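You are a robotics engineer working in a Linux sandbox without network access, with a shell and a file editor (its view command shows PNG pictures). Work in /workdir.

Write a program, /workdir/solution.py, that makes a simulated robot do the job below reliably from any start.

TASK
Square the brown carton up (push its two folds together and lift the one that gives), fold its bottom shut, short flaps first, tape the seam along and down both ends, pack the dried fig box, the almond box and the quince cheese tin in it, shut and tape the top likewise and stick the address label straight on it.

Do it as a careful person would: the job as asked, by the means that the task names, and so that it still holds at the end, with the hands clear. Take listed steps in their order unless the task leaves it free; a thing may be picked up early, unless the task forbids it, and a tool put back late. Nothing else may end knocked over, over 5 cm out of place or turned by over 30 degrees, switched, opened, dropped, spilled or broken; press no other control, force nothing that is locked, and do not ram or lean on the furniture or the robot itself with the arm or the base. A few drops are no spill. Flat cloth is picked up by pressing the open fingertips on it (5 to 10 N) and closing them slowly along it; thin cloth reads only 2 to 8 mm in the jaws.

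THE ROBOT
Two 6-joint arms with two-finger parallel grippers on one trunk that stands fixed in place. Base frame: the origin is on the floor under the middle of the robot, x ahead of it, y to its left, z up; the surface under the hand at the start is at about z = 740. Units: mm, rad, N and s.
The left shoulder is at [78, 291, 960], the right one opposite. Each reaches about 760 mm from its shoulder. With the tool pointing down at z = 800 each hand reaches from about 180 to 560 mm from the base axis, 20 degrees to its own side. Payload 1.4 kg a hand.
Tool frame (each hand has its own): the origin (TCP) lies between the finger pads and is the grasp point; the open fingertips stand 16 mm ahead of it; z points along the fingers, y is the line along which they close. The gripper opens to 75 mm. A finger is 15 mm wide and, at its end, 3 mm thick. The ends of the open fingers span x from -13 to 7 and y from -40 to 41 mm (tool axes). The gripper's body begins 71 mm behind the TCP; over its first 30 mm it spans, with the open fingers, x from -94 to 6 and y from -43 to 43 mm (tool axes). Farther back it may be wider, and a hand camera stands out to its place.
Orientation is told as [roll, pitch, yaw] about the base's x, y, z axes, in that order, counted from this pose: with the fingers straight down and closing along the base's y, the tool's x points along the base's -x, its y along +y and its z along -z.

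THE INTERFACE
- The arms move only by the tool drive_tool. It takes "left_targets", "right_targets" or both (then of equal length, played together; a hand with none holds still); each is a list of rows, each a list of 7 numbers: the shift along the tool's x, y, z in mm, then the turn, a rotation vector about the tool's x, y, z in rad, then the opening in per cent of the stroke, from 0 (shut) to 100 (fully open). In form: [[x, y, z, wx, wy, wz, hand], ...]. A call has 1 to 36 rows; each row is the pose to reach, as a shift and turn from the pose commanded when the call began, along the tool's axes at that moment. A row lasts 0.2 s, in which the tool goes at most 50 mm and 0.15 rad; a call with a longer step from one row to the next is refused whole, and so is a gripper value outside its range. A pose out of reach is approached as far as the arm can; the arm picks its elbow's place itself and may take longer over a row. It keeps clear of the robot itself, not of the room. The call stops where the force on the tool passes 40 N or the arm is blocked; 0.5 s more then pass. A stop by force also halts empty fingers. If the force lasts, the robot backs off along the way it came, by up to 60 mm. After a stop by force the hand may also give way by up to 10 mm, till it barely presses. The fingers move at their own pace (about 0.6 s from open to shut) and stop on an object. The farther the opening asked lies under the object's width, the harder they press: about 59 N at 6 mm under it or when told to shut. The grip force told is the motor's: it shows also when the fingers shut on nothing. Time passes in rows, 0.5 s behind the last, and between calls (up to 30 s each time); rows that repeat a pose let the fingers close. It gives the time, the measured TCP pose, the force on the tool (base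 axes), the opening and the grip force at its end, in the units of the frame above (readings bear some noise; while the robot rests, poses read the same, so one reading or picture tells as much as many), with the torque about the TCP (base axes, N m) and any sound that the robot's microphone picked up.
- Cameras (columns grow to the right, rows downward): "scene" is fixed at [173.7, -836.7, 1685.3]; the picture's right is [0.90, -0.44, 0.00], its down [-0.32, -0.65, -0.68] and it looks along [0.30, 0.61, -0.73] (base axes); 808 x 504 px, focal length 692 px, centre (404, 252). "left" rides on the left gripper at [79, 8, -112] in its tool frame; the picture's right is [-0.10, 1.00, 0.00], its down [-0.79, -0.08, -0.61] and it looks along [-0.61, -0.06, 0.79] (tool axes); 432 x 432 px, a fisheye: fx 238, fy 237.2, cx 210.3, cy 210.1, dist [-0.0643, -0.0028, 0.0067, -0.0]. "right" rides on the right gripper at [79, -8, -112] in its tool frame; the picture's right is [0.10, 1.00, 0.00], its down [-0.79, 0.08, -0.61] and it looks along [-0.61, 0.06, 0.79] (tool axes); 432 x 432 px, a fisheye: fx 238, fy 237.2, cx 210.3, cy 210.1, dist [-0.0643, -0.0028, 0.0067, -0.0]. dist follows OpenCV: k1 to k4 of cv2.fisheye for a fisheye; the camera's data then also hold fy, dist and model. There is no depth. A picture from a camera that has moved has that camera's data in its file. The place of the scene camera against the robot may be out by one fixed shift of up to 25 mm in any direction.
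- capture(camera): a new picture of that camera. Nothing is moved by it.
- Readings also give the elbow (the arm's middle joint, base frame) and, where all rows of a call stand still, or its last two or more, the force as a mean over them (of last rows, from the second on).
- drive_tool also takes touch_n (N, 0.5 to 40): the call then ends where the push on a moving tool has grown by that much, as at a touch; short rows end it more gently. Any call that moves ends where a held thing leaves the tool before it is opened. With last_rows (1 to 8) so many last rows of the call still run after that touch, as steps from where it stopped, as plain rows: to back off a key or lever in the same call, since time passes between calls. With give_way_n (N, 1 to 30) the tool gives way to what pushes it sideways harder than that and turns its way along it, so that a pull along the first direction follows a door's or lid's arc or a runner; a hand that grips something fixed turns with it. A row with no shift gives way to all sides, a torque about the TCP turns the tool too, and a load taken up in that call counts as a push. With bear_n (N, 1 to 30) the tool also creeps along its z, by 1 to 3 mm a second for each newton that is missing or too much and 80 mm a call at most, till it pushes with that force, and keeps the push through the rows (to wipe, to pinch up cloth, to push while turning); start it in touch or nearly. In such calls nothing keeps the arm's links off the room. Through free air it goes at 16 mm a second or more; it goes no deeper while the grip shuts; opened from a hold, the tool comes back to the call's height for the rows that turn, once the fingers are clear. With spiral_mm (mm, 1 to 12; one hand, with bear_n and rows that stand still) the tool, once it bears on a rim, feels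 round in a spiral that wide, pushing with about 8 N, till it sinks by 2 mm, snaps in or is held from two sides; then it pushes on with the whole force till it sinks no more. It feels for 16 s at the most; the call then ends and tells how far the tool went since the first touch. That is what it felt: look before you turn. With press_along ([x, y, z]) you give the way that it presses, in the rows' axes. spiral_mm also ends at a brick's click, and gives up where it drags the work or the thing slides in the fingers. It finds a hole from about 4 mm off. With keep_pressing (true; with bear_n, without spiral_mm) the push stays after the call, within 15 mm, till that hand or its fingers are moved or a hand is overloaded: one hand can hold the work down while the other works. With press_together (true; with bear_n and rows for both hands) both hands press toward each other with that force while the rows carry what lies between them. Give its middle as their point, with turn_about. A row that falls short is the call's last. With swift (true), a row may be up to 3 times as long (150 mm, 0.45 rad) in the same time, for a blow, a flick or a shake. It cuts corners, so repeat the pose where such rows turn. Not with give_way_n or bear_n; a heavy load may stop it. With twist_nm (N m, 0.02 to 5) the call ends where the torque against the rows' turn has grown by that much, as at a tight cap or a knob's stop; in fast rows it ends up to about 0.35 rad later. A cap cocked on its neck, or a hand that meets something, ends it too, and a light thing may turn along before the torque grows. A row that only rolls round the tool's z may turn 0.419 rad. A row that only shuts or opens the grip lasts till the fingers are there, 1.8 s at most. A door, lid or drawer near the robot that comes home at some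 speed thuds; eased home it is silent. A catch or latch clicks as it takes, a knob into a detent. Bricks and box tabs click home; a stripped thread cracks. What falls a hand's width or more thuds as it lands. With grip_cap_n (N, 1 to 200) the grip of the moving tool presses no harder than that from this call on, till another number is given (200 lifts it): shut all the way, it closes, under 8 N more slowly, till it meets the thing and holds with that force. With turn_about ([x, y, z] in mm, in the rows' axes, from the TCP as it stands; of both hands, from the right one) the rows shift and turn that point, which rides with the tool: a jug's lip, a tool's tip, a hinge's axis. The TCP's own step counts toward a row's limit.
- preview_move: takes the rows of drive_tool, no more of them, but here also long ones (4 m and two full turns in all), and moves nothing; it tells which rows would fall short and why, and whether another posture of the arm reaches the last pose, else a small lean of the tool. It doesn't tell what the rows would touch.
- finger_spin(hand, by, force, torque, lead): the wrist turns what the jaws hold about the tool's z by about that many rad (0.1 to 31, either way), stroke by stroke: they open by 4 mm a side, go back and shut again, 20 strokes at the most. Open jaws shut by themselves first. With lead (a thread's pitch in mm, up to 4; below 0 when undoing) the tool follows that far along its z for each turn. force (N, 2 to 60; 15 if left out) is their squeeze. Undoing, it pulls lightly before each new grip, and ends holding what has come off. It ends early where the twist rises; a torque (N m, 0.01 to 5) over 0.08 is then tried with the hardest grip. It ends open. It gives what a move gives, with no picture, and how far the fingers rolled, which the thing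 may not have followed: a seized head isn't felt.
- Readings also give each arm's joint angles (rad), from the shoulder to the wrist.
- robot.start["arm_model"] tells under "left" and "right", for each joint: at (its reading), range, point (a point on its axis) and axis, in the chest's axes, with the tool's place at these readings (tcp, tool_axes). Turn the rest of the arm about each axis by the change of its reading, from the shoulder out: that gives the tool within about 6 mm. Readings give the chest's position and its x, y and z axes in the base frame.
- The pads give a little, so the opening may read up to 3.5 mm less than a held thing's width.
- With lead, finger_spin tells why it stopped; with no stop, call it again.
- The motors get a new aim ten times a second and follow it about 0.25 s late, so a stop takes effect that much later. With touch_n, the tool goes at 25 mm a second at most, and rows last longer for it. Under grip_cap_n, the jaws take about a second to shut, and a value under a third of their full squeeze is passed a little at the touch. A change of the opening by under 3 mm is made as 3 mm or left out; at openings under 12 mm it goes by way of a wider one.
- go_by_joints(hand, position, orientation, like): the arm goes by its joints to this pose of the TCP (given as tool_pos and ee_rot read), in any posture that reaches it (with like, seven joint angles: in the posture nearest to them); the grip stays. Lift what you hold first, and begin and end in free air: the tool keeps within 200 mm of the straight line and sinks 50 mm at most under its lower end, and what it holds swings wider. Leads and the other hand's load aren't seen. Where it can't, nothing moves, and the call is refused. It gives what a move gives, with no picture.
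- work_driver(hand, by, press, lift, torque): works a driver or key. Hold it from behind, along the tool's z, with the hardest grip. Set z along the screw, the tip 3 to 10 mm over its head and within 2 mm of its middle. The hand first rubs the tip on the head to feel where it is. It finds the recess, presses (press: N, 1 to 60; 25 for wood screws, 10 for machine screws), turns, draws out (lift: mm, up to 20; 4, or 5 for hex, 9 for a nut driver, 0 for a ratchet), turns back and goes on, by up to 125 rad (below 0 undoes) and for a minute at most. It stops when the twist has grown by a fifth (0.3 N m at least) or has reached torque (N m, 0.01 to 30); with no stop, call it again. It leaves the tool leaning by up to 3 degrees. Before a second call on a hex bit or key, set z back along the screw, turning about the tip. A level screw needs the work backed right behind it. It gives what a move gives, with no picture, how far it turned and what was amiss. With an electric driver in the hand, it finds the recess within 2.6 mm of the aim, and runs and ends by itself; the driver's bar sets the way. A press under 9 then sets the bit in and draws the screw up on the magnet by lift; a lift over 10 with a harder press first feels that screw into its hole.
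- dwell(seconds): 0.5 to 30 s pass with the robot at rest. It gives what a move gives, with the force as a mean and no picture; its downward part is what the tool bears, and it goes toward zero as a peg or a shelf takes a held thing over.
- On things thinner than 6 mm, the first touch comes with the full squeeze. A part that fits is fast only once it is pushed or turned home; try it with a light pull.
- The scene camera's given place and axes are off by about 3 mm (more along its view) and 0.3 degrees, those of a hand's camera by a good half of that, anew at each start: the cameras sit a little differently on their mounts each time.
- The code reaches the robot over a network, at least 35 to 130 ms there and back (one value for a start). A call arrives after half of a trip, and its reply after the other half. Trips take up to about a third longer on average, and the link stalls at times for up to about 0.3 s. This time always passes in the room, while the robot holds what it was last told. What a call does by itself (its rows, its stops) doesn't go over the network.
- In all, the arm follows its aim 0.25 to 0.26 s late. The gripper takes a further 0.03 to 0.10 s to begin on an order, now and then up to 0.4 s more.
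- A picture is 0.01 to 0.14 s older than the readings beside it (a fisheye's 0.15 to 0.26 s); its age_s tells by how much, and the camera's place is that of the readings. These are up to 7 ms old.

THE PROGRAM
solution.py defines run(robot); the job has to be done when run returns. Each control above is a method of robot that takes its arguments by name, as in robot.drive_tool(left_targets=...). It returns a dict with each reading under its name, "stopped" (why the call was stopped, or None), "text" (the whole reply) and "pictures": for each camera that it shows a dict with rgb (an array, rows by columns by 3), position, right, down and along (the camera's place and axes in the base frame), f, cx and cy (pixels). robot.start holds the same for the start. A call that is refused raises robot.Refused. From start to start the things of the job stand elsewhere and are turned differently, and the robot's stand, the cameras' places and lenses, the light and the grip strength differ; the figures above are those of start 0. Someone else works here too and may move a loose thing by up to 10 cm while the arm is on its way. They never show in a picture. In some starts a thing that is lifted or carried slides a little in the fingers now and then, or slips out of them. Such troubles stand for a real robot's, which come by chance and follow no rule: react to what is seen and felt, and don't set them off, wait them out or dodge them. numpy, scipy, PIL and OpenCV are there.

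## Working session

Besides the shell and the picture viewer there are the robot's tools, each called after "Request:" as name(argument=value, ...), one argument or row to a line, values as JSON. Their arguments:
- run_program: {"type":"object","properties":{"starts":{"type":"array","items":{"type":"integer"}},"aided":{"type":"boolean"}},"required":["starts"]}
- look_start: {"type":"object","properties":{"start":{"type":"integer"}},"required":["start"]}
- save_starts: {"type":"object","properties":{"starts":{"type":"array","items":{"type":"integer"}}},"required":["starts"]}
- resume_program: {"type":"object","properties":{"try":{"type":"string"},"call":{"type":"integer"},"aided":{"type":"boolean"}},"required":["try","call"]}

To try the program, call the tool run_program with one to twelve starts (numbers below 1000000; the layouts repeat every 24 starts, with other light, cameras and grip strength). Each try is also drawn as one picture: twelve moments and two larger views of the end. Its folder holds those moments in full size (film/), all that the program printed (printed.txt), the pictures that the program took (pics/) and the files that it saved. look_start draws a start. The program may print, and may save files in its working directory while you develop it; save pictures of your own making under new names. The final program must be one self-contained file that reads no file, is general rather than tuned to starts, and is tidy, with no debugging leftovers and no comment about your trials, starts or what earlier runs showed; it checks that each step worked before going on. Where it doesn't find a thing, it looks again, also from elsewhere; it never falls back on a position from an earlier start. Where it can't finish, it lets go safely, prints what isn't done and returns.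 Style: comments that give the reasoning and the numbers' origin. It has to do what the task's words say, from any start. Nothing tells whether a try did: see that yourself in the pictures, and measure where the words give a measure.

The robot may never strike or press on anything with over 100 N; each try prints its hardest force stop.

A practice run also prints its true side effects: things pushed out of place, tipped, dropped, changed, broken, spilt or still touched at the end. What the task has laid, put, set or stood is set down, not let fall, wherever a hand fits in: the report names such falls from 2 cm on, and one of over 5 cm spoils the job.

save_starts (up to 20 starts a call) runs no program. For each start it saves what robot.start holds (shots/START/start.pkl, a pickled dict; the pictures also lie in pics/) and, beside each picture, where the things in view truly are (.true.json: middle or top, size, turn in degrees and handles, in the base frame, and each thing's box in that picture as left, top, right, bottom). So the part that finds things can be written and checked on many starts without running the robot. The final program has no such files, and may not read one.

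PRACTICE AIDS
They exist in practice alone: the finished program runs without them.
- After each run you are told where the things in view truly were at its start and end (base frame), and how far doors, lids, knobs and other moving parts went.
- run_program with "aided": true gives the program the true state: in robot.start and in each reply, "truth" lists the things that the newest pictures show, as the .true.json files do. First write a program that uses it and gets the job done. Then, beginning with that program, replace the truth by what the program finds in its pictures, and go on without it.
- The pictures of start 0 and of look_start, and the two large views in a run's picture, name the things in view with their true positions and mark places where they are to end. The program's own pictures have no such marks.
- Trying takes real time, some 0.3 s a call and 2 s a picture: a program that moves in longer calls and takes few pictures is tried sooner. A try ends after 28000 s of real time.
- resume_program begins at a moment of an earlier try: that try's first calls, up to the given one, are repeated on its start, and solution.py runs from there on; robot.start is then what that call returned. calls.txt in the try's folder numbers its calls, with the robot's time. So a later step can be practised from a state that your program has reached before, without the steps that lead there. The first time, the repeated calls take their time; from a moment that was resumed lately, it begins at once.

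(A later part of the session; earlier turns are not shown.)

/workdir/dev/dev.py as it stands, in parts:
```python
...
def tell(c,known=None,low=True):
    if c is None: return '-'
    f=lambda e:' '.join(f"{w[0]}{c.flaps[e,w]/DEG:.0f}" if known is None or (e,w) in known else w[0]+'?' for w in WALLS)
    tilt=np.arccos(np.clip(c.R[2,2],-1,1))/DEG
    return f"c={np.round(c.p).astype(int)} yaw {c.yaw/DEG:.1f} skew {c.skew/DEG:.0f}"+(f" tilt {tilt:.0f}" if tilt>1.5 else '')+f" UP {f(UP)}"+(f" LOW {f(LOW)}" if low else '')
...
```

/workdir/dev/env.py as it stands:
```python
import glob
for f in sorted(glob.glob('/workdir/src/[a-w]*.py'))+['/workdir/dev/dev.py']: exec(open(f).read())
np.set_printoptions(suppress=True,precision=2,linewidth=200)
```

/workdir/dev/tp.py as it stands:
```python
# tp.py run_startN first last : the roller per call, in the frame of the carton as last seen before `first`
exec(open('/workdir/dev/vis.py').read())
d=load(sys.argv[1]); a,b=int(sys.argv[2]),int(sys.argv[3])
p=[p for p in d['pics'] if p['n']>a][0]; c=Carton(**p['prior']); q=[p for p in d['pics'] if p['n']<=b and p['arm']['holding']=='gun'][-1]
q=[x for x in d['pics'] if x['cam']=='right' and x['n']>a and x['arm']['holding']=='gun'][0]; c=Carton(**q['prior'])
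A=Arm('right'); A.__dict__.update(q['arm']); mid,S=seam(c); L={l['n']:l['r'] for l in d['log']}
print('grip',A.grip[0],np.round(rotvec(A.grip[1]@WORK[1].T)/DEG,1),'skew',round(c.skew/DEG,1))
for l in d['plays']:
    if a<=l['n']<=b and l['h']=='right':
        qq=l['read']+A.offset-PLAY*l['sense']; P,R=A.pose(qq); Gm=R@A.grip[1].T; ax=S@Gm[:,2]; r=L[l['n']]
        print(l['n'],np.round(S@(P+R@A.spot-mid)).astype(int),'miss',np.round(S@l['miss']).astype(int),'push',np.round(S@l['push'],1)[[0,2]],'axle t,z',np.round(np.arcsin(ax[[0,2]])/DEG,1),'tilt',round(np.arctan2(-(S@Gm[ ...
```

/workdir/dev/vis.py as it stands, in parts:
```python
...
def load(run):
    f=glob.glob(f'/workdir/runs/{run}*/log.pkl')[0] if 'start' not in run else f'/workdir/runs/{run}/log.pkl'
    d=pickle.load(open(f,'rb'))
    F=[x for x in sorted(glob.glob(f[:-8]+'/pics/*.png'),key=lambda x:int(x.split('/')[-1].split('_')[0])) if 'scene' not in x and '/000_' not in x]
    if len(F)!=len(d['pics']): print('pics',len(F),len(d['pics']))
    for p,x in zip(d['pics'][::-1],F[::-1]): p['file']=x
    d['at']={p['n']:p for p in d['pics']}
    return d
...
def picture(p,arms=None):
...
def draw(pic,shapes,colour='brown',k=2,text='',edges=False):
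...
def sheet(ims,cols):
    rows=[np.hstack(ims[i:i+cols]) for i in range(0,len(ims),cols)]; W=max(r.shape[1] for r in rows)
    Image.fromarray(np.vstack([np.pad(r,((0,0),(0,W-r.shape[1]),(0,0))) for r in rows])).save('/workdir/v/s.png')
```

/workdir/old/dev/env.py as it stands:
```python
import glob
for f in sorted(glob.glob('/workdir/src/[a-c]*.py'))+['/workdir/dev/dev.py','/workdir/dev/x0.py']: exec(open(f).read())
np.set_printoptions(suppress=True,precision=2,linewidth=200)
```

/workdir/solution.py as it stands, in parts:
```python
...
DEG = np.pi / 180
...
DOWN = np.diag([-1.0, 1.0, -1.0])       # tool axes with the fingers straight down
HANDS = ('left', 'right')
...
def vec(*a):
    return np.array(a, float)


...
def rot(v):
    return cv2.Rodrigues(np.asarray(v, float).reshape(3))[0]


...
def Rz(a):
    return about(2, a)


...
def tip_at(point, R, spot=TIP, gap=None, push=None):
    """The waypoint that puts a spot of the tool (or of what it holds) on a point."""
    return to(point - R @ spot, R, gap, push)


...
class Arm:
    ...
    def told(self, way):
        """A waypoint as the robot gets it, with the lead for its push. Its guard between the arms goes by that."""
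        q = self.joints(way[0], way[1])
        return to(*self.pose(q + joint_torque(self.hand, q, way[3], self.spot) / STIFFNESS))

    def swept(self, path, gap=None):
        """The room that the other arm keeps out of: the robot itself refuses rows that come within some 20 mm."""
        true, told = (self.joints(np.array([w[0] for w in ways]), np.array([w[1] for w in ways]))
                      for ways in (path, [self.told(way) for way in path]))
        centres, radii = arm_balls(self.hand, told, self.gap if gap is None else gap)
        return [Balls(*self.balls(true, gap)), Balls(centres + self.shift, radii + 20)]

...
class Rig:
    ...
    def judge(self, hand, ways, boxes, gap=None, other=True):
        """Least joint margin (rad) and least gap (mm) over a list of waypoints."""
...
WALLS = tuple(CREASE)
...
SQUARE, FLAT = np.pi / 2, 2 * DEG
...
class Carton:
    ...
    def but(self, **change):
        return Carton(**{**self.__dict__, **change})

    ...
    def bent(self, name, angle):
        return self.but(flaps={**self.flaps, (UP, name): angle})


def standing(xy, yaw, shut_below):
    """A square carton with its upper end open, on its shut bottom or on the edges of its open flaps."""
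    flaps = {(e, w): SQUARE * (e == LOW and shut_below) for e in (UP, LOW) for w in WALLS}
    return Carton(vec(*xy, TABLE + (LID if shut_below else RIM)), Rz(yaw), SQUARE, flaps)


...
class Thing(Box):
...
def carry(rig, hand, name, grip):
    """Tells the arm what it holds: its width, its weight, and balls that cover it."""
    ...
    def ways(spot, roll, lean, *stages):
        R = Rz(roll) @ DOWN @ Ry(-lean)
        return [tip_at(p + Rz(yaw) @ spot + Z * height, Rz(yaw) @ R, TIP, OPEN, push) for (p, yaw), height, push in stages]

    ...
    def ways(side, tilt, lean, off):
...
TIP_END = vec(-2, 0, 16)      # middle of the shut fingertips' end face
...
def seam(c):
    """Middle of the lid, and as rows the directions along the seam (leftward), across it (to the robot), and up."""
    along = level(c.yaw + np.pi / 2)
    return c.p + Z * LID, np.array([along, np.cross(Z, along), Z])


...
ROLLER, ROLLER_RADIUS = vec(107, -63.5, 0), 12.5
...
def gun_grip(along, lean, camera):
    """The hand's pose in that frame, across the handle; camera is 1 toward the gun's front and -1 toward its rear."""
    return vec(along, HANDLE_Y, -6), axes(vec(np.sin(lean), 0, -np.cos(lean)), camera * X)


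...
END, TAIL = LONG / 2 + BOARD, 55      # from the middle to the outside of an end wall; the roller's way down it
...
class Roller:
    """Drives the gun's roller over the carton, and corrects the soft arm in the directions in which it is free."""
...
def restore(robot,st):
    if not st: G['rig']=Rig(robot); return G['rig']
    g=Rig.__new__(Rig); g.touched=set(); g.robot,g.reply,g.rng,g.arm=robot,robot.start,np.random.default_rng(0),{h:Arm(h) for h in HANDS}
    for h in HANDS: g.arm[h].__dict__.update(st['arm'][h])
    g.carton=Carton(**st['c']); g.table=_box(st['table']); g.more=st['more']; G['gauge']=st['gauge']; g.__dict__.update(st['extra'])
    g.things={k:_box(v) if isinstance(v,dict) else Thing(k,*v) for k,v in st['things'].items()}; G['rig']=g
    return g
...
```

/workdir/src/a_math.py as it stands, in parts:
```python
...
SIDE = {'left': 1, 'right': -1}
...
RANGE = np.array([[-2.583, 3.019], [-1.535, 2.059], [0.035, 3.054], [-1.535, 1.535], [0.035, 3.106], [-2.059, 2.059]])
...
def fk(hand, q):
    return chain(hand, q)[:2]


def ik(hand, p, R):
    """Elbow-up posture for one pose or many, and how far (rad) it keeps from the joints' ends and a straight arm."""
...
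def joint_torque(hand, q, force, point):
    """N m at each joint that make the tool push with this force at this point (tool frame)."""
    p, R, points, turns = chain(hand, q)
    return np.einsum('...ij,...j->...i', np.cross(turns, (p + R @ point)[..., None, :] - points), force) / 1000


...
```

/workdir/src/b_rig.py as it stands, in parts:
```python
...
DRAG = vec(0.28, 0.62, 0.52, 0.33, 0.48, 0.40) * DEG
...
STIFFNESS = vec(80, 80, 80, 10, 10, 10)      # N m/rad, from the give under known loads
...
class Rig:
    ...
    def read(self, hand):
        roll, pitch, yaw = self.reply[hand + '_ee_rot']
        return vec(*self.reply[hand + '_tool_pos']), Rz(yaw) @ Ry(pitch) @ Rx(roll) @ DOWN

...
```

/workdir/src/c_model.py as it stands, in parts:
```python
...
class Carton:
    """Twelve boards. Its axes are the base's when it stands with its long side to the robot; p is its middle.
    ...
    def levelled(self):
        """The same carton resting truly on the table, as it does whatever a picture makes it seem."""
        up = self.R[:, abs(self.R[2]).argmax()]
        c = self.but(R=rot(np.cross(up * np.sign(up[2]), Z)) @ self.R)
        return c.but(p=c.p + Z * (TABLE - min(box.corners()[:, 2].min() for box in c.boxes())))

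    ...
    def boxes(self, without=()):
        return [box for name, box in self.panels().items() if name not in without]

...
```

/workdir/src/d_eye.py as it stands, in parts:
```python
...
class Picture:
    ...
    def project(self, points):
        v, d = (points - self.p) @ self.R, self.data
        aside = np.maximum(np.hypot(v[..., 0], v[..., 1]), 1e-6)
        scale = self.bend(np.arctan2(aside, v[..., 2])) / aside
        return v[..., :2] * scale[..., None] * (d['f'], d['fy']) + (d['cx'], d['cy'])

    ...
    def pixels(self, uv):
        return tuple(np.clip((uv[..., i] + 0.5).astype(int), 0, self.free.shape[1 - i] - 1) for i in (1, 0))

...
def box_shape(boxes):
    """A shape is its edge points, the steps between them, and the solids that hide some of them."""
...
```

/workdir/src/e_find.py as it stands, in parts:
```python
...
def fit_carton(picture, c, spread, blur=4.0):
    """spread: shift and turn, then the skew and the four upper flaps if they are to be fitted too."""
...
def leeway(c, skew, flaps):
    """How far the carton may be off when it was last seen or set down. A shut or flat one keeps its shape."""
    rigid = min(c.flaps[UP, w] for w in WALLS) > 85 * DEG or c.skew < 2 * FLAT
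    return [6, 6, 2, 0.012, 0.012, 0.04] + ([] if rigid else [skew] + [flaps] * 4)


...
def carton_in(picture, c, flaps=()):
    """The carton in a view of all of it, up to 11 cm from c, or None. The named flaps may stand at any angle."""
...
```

```bash
cd /workdir; export OMP_NUM_THREADS=1; cat >> dev/tp.py <<'E'
if len(sys.argv)>4:
  for l in d['plays']:
    if int(sys.argv[4])<=l['n']<=int(sys.argv[5]) and l['h']=='right':
        qq=l['read']+A.offset; tq=(l['sent']-l['read'])*STIFFNESS-joint_torque('right',qq,l['load'][0]*Z,l['load'][1])
        J=np.array([joint_torque('right',qq,e,A.spot) for e in S]).T; W=1/(DRAG*STIFFNESS); f=np.linalg.lstsq(J*W[:,None],tq*W,rcond=None)[0]
        print(l['n'],'tq',np.round(tq,2),'f',np.round(f,1),'res/drag',np.round((tq-J@f)*W,1),'sense',np.round(l['sense']).astype(int),L[l['n']]['right_wrist_force'])
E
python3 dev/tp.py 063_start7 229 270 245 260| tail -12;  python3 dev/tp.py 063_start0 248 283 263 277| tail -11
```

```text
245 tq [ 0.72  3.34  0.18 -0.22 -0.13  0.67] f [ 1.3  1.1 -3. ] res/drag [-0.2  2.5 -0.5 -0.9  1.  -0.3] sense [ 1  1 -1  1  1 -1] [-1.7, -5.0, -1.2]
246 tq [ 0.69  3.66 -0.8  -0.44 -0.09  0.75] f [ 1.5  0.8 -3.1] res/drag [-0.3  2.8 -1.6 -1.2  0.4 -0.8] sense [ 1  1 -1  0  1 -1] [-3.2, -9.2, -0.5]
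251 tq [ 0.65  2.28 -0.04 -0.42 -0.08  0.3 ] f [ 2.   0.8 -1. ] res/drag [-0.9  2.2 -0.1 -2.8  1.  -1.5] sense [ 1  1 -1  1  1  1] [-2.5, -9.3, -3.6]
252 tq [-0.51  5.6  -7.87  0.36  0.    0.51] f [-2.8 -0.8 -2.5] res/drag [  2.    5.2 -11.7   6.1  -1.9   3. ] sense [-1  1 -1  1  1  1] [-1.7, -4.1, -2.3]
253 tq [-0.48  3.06 -3.25  0.02 -0.03  0.56] f [-1.7 -0.5 -2.9] res/drag [ 0.8  2.1 -5.2  2.5 -0.8  1.2] sense [-1  0 -1  1  1  1] [0.0, 1.0, -2.4]
254 tq [-0.48  3.1  -2.22 -0.26 -0.11  0.57] f [-0.6 -0.5 -2.9] res/drag [-0.3  2.2 -3.7 -0.4  0.2 -0.2] sense [-1  1 -1  1  0  1] [-2.6, -2.8, -1.0]
255 tq [-0.55  4.06 -3.35 -0.07 -0.12  0.71] f [-1.6 -0.8 -3.6] res/drag [ 0.8  2.9 -5.5  2.3 -0.8  1.1] sense [-1  1 -1 -1  0  1] [-1.6, -3.3, -0.7]
256 tq [-0.44  1.85  1.65 -0.44 -0.14  0.69] f [-0.2 -0.4 -3.6] res/drag [-0.6  0.4  1.5 -1.7  0.6 -1. ] sense [-1  1 -1  1  0  1] [-1.7, -1.7, -1.3]
257 tq [-0.43  3.09 -0.65 -0.38 -0.14  0.69] f [-0.3 -0.4 -3.6] res/drag [-0.4  1.9 -1.7 -1.1  0.4 -0.7] sense [-1  1 -1 -1  0  1] [-1.5, -2.1, -0.3]
258 tq [ 0.06  1.84  2.25 -0.62 -0.04  0.66] f [ 1.1  0.6 -3.2] res/drag [-1.4  0.6  2.5 -3.9  1.4 -2.1] sense [ 0  1 -1  0  1  1] [-1.0, -1.3, 0.3]
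259 tq [ 0.64  3.07 -0.5  -0.44 -0.01  0.66] f [ 1.3  1.1 -2.8] res/drag [-0.5  2.2 -1.2 -1.4  0.5 -1. ] sense [ 1  1 -1 -1  1  0] [-0.9, -3.2, -0.4]
260 tq [-0.53  3.87 -5.49  0.07 -0.1   0.69] f [-2.  -0.7 -3.1] res/drag [ 1.2  3.  -8.4  4.  -1.1  2.2] sense [-1  1 -1 -1 -1 -1] [-0.1, 0.9, -2.0]
263 tq [ 0.58  2.99 -0.    0.03 -0.01  0.78] f [ 0.7  0.8 -4.1] res/drag [ 0.2  1.6 -1.4  0.2 -0.1 -0.1] sense [ 1  1 -1 -1  1 -1] [-2.5, -5.4, -1.0]
264 tq [ 0.57  2.82  0.24 -0.19  0.    0.84] f [ 0.6  0.6 -3.6] res/drag [ 0.4  1.6 -0.5  0.6 -0.3 -0. ] sense [ 1  1 -1  1  1 -1] [-1.8, -7.6, -0.6]
269 tq [ 0.52  2.22 -0.75  0.03  0.    0.34] f [ 0.3  0.5 -1.3] res/drag [ 0.7  1.9 -1.4  1.8 -0.7  0.4] sense [ 1  1 -1  1  1 -1] [-1.4, -8.3, -2.9]
270 tq [-0.46  2.52 -0.46 -0.19  0.05  0.28] f [-0.4 -0.3 -1.7] res/drag [-0.5  2.1 -1.1 -1.8  0.7 -0.9] sense [-1  1 -1  1  1  0] [-3.3, -8.3, -3.7]
271 tq [ 0.06  2.54 -0.45 -0.13  0.06  0.41] f [-0.   0.2 -2. ] res/drag [ 0.   2.  -1.1 -0.2  0.1 -0.3] sense [ 0  1 -1  1  1  0] [-3.0, -8.4, -2.6]
272 tq [ 0.39  2.14 -0.6   0.    0.1   0.38] f [-0.   0.6 -1.7] res/drag [ 0.6  1.6 -1.3  1.4 -0.5  0.3] sense [ 1  1 -1  1  1  1] [-2.4, -7.9, -3.0]
273 tq [ 0.44  1.91 -0.64 -0.04  0.04  0.2 ] f [ 0.4  0.5 -0.8] res/drag [ 0.3  1.8 -1.1  0.5 -0.2 -0. ] sense [ 1  1 -1  1  1  0] [-3.3, -9.5, -3.7]
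274 tq [-0.69 -0.76  0.13  0.23  0.33 -0.12] f [-2.   0.2 -0.1] res/drag [ 0.1 -1.1 -0.3  1.  -0.3  0.5] sense [ 0 -1  1 -1 -1 -1] [2.1, 9.1, -5.4]
275 tq [-0.99  1.63  0.64  0.3   0.64 -0.08] f [-3.4  0.7 -1.2] res/drag [ 0.4  1.1 -0.1  0.7 -0.3  0.1] sense [ 0  1  1 -1  1  1] [-0.4, 1.9, -2.4]
276 tq [-2.31  2.29  1.92  0.34  1.01 -0.33] f [-5.8  0.5 -1.4] res/drag [-0.3  1.6  1.1 -1.9  0.5 -1. ] sense [ 0  1  1 -1  1  1] [-0.9, 4.3, -1.9]
277 tq [-2.52  2.82  0.99  0.34  0.99 -0.23] f [-6.3  0.2 -1.8] res/drag [-0.2  1.8 -0.4 -1.3  0.4 -0.7] sense [-1  1  1 -1  1  1] [-2.4, 2.7, -1.6]
```

```bash
cd /workdir; export OMP_NUM_THREADS=1; cat > /tmp/a.py <<'E'
exec(open('/workdir/dev/vis.py').read())
for r,ns in (('063_start7',(246,251,252,253,254,257,259)),('063_start0',(269,270,272,273,274,278))):
  d=load(r); L={l['n']:l['r'] for l in d['log']}
  for l in d['plays']:
    if l['n'] in ns and l['h']=='right': print(l['n'],l['sent'],round(float(ik('right',*fk('right',l['sent']))[1]),2),l['read'],L[l['n']]['right_joint angles'])
print(RANGE.T); print([ (k,v) for k,v in L[270].items() if not k.startswith(('left_','right_'))])
d=load('063_start7'); print([ (k,v) for k,v in {l['n']:l['r'] for l in d['log']}[256].items() if not k.startswith(('left_','right_'))])
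E
python3 /tmp/a.py
```

```text
246 [ 1.23  1.16  0.7  -0.27  2.89 -1.15] 0.08 [ 1.22  1.15  0.73 -0.23  2.89 -1.17] [1.223, 1.148, 0.0, 0.731, -0.234, 2.887, -1.168]
251 [ 1.24  1.21  0.57 -0.16  2.9  -1.18] 0.07 [ 1.23  1.22  0.59 -0.12  2.89 -1.15] [1.23, 1.213, 0.0, 0.595, -0.124, 2.892, -1.148]
252 [ 1.22  1.37  0.27  0.    2.93 -1.18] -0.22 [ 1.22  1.33  0.38 -0.04  2.92 -1.17] [1.222, 1.323, 0.0, 0.391, -0.037, 2.916, -1.161]
253 [ 1.21  1.36  0.27  0.02  2.93 -1.15] -0.22 [ 1.22  1.35  0.32  0.01  2.92 -1.15] [1.22, 1.342, 0.0, 0.344, 0.002, 2.923, -1.148]
254 [ 1.21  1.37  0.27  0.02  2.93 -1.14] -0.22 [ 1.22  1.36  0.31  0.04  2.92 -1.14] [1.218, 1.354, 0.0, 0.319, 0.045, 2.92, -1.133]
257 [ 1.21  1.37  0.27  0.    2.92 -1.13] -0.22 [ 1.22  1.36  0.29  0.03  2.92 -1.13] [1.218, 1.361, 0.0, 0.295, 0.037, 2.918, -1.131]
259 [ 1.23  1.37  0.27 -0.    2.94 -1.13] -0.22 [ 1.22  1.37  0.29  0.04  2.92 -1.14] [1.225, 1.365, 0.0, 0.293, 0.035, 2.923, -1.136]
269 [ 1.23  0.98  1.09 -0.54  2.68 -1.34] 0.3 [ 1.22  0.98  1.12 -0.53  2.67 -1.31] [1.22, 0.979, 0.0, 1.119, -0.532, 2.676, -1.307]
270 [ 1.2   1.07  0.93 -0.46  2.72 -1.34] 0.25 [ 1.21  1.07  0.95 -0.44  2.71 -1.3 ] [1.211, 1.066, 0.0, 0.955, -0.436, 2.71, -1.304]
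272 [ 1.23  1.12  0.83 -0.42  2.73 -1.32] 0.24 [ 1.22  1.13  0.85 -0.41  2.72 -1.3 ] [1.222, 1.127, 0.0, 0.855, -0.414, 2.719, -1.297]
273 [ 1.23  1.16  0.76 -0.38  2.74 -1.33] 0.23 [ 1.23  1.17  0.78 -0.37  2.73 -1.29] [1.227, 1.169, 0.0, 0.787, -0.372, 2.731, -1.285]
274 [ 1.21  1.13  0.84 -0.43  2.73 -1.39] 0.24 [ 1.22  1.17  0.86 -0.45  2.7  -1.32] [1.222, 1.169, 0.0, 0.855, -0.445, 2.702, -1.316]
278 [ 1.23  1.34  0.63 -0.41  2.78 -1.36] 0.14 [ 1.23  1.34  0.65 -0.42  2.77 -1.32] [1.229, 1.342, 0.0, 0.658, -0.424, 2.772, -1.321]
[[-2.58 -1.53  0.04 -1.53  0.04 -2.06]
 [ 3.02  2.06  3.05  1.53  3.11  2.06]]
[('stopped', None), ('time', 601.4), ("right joints allow a turn about the tool's z of", [0.524, -0.698]), ('chest position', [-0.1, -0.1, 960.1]), ('chest axes', [[1.0, 0.0, 0.0002], [0.0, 1.0, -0.0001], [-0.0002, 0.0001, 1.0]])]
[('stopped', None), ('time', 576.1), ("right joints allow a turn about the tool's z of", [0.349, -0.698]), ('chest position', [-0.2, 0.0, 959.9]), ('chest axes', [[1.0, 0.0, 0.0002], [0.0, 1.0, 0.0], [-0.0002, 0.0, 1.0]])]
```

```bash
cd /workdir; export OMP_NUM_THREADS=1; cat > /tmp/hb.py <<'E'
import sys,pickle
src=open('/workdir/solution.py').read(); ns={}; exec(src,ns); globals().update(ns)
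st=pickle.loads([m for m in pickle.load(open('/workdir/runs/062_start0/log.pkl','rb'))['marks'] if m[0]=='blong'][0][2])
class R_: start={}
g=restore(R_,st); r=ROLLER_RADIUS
for h in HANDS: g.arm[h].shift=np.zeros(3); g.arm[h].offset=np.zeros(6)
OPT=[(at,back*DEG,aside*DEG,roll*DEG) for at,back,aside,roll in product((-35,-10,15,40,65),(-30,-24,-16),(-28,-20,-10,0,10),(-30,0,60,90)) if np.hypot(back,aside)<33]
def test(xy,yaw,shut,steep=75,lean=0):
    steep*=DEG; carry(g,'right','gun',gun_grip(-80,lean*DEG,1))
    c=standing(xy,yaw*DEG,shut).but(skew=87.5*DEG)
    for w in WALLS: c=c.bent(w,SQUARE)
    g.carton=c; ro=Roller(g)
    path=ro.ways((END - 14, r, steep, 1, -5))+ro.ways( (END + r + 5, 0, steep, 1, -2), (END + r - 8, -TAIL, steep, -4.5, 0),(END + r + 12, -TAIL, steep, 0, 0),wall=True)
    start=ro.ways((-END-r-30,-TAIL,0,0,0),(-END-r+9,-TAIL,0,5.5,0),wall=True)+ro.ways((-END,r,0,1,-6),(80-END,r,0,1,-6),(35,r,.45*steep,1,-6))
    re1,cl1=g.judge('right',path,[],other=False); re0,cl0=g.judge('right',start,[],other=False)
    if re1<0: return '    --     '
    sw=g.arm['right'].swept(path); left=g.arm['left']; left.spot=TIP_END
    middle,(along,across,_)=seam(c)
    def way(at, back, aside, roll, height=0.0, down=0.0):
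        return tip_at(middle + along * at + across * 58 + Z * height, rot(vec(aside, back, 0)) @ Rz(roll) @ DOWN,TIP_END, 0, -down * Z)
    res=[-99]
    for o in OPT:
        W=[way(*o,0,13),left.told(way(*o,-2,13))]; re_,cl=g.judge('left',W,sw,0,False)
        if re_>.05: res.append(cl)
    return f'{re1*100:2.0f}/{max(res):3.0f}/{min(cl0,cl1,99):3.0f} '
for shut in (False,True):
  for x in (440,470):
    print('shut',shut,'x',x,'yaw 0,3,6,9,12')
    for y in (-70,-95,-120): print(y,*[test((x,y),yaw,shut) for yaw in (0,3,6,9,12)])
for steep,lean in ((65,0),(75,-6),(65,6)):
    print(steep,lean); [print(y,*[test((455,y),yaw,False,steep,lean) for yaw in (0,3,6,9,12)]) for y in (-70,-95)]
E
time python3 /tmp/hb.py
```

```text
shut False x 440 yaw 0,3,6,9,12
-70     --          --      17/ 11/ 45  20/  6/ 38  23/ -0/ 31 
-95  6/  5/ 37  15/ 10/ 53  18/  7/ 46  21/  2/ 37  24/ -1/ 31 
-120 14/ -0/ 60  17/  1/ 56  20/  0/ 45  23/ -2/ 37  26/ -5/ 31 
shut False x 470 yaw 0,3,6,9,12
-70     --          --          --      25/ 13/ 50  28/  9/ 44 
-95     --      13/ 10/ 41  23/  7/ 56  26/  6/ 53  30/  2/ 43 
-120 19/ -3/ 49  22/ -0/ 62  25/  0/ 64  28/  2/ 52  31/ -2/ 43 
shut True x 440 yaw 0,3,6,9,12
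-70     --          --      10/ 20/  6  20/ 13/ -6  23/ 12/-17 
-95     --      15/ 12/ 20  18/ 14/  8  21/ 10/ -4  24/  9/-17 
-120 14/  2/ 34  17/  6/ 22  20/  9/  9  23/  5/ -3  26/  5/-18 
shut True x 470 yaw 0,3,6,9,12
-70     --          --          --      20/ 21/ 16  28/ 21/  4 
-95     --       3/ 13/ 16  23/ 14/ 29  26/ 11/ 18  30/ 12/  6 
-120 19/  4/ 26  22/  7/ 39  25/  9/ 31  28/  7/ 18  31/  9/  7 
65 0
-70     --       8/  2/ 49  20/  3/ 64  24/  3/ 75  27/ -1/ 70 
-95 16/ -4/ 59  19/ -4/ 70  22/ -3/ 79  25/ -3/ 76  29/ -7/ 70 
75 -6
-70     --      13/ 14/ 39  30/ 14/ 47  33/  9/ 37  36/  4/ 29 
-95 25/  4/ 48  28/  9/ 59  31/  6/ 47  35/  4/ 37  38/ -1/ 28 
65 6
-70     --          --          --      14/  0/ 65  17/ -1/ 77 
-95     --       9/ -6/ 59  13/ -5/ 72  16/ -6/ 81  19/ -6/ 86 
real	0m16.853s
user	0m16.740s
sys	0m0.061s
```

```bash
cd /workdir; export OMP_NUM_THREADS=1; sed -i '/^for shut in/,$d' /tmp/hb.py; cat >> /tmp/hb.py <<'E'
for shut,lean,x,ys,yaws in ((False,-8,445,(-60,-80,-100),(0,3,6,9,12)),(False,-15,445,(-60,-80,-100),(-3,0,3,6,9)),(True,-8,460,(-75,-95),(-3,0,3,6,9)),(True,-15,460,(-75,-95),(-6,-3,0,3,6))):
    print(shut,'lean',lean,'x',x,yaws)
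    for y in ys: print(y,*[test((x,y),yaw,shut,75,lean) for yaw in yaws])
E
time python3 /tmp/hb.py
```

```text
False lean -8 x 445 (0, 3, 6, 9, 12)
-60     --      12/ 14/ 38  31/ 12/ 39  34/ 11/ 30  38/  3/ 23 
-80 20/  8/ 43  29/  8/ 50  32/ 11/ 39  36/  7/ 29  39/  0/ 22 
-100 27/  4/ 58  31/  6/ 49  34/  6/ 38  37/  2/ 29  40/ -2/ 22 
False lean -15 x 445 (-3, 0, 3, 6, 9)
-60     --      21/ 14/ 41  41/ 14/ 44  44/ 13/ 33  48/ 12/ 23 
-80 28/  9/ 46  39/ 12/ 55  42/ 10/ 43  46/ 13/ 32  49/  9/ 23 
-100 37/  3/ 59  41/  6/ 54  44/  6/ 43  47/  5/ 32  51/  4/ 22 
True lean -8 x 460 (-3, 0, 3, 6, 9)
-75     --          --      17/ 17/ 22  35/ 22/ 17  38/ 18/  5 
-95     --      23/  7/ 26  33/ 12/ 29  36/ 17/ 18  39/ 11/  6 
True lean -15 x 460 (-6, -3, 0, 3, 6)
-75     --          --      22/ 16/-1000  42/ 17/-1000  48/ 19/-1000 
-95  1/  1/-1000  28/  5/-1000  43/  8/-1000  46/ 13/-1000  46/ 16/-1000 
real	0m10.678s
user	0m10.632s
sys	0m0.044s
```

```bash
cd /workdir; export OMP_NUM_THREADS=1; cat > /tmp/a.py <<'E'
exec(open('/workdir/dev/vis.py').read())
for r,n in (('063_start0',303),('063_start7',289)):
    d=load(r); P=[p for p in d['pics'] if p['n']<=n][-2:]
    for p in P:
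        pic=picture(p); c=Carton(**p['prior']); fit=carton_in(pic,c); print(r,p['cam'],tell(fit.carton,None,False),fit.matched,round(fit.share,2)); c=fit.carton
        middle,(along,across,_)=seam(c); end=along*SIDE[p['cam']]
        spots=np.array([middle+end*t for t in range(0,101,10)]+[middle+end*END-Z*z for z in range(10,61,5)])
        o=cv2.GaussianBlur(pic.redness+pic.yellowness,(0,0),1.2); f=lambda off:o[pic.pixels(pic.project(spots+off*across))]
        card=(f(50)+f(-50))/2
        for off in (-12,12): print(np.round((f(off)-card)*100).astype(int))
        print('card',np.round(card[[3,15]],2))
E
python3 /tmp/a.py
```

```text
063_start0 left c=[441 -80 870] yaw 5.5 skew 87 UP n90 l96 f90 r96 172.0448413847095 0.67
[ 11  12  14  15  16  19  21  21  23  22  15 150 140 131 147 151 133 140 141 129 105  42]
[  3   4   8  11  13  16  21  24  27  26  19 126 124 141 139 152 140 137 121 134 126  70]
card [0.56 1.26]Traceback (most recent call last):
  File "/tmp/a.py", line 5, in <module>
    pic=picture(p); c=Carton(**p['prior']); fit=carton_in(pic,c); print(r,p['cam'],tell(fit.carton,None,False),fit.matched,round(fit.share,2)); c=fit.carton
                                                                                        ^^^^^^^^^^
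AttributeError: 'NoneType' object has no attribute 'carton'
```

```bash
cd /workdir; export OMP_NUM_THREADS=1; cat > /tmp/a.py <<'E'
exec(open('/workdir/dev/vis.py').read())
ims=[]
for r,n in (('063_start0',303),('063_start7',289)):
    d=load(r); P=[p for p in d['pics'] if p['n']<=n][-2:]
    for p in P:
        pic=picture(p); c=Carton(**p['prior']).levelled(); fit=fit_carton(pic,c,leeway(c,.06,.06),6); print(r,p['cam'],tell(fit.carton,None,False),round(fit.matched),round(fit.share,2)); c=fit.carton
        ims.append(draw(pic,[box_shape(c.boxes())])[:520,120:760])
        middle,(along,across,_)=seam(c); end=along*SIDE[p['cam']]
        spots=np.array([middle+end*t for t in range(-90,101,20)]+[middle+end*END-Z*z for z in range(10,61,10)])
        o=cv2.GaussianBlur(pic.redness+pic.yellowness,(0,0),1.2); f=lambda off:o[pic.pixels(pic.project(spots+off*across))]
        card=(f(50)+f(-50))/2
        for off in (-12,12): print(np.round((f(off)-card)*100).astype(int))
sheet(ims,2)
E
python3 /tmp/a.py
```

```text
063_start0 left c=[441 -80 870] yaw 5.5 skew 87 UP n90 l96 f90 r96 172 0.67
[ -1   6   8   8  10  12  15  19  21  22 150 131 151 140 129  42]
[ -8  -3  -1  -1   2   4  11  16  24  26 126 141 152 137 134  70]
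063_start0 right c=[441 -79 871] yaw 5.5 skew 87 UP n90 l96 f90 r96 130 0.52
[ 92 100 101 102 102 101 104 102  96  89 205 206 185 189 181  75]
[111 116 119 114 110 105 104 100  90  82 201 197 186 195 189  65]
063_start7 left c=[439 -79 870] yaw 3.7 skew 88 UP n90 l94 f90 r97 185 0.71
[ 7 15 16 22 24 27 32 39 45 45 12  7  4  5  3  1]
[-5  3  8 12 17 24 32 46 54 58  4  4  0  1  1 -5]
063_start7 right c=[437 -78 869] yaw 3.5 skew 88 UP n90 l94 f90 r97 149 0.63
[ 54  57  61  64  69  74  78  83  89  97 189 181 180 177 177  68]
[ 56  61  65  69  74  79  83  86  92  95 180 180 175 178 177  54]
```

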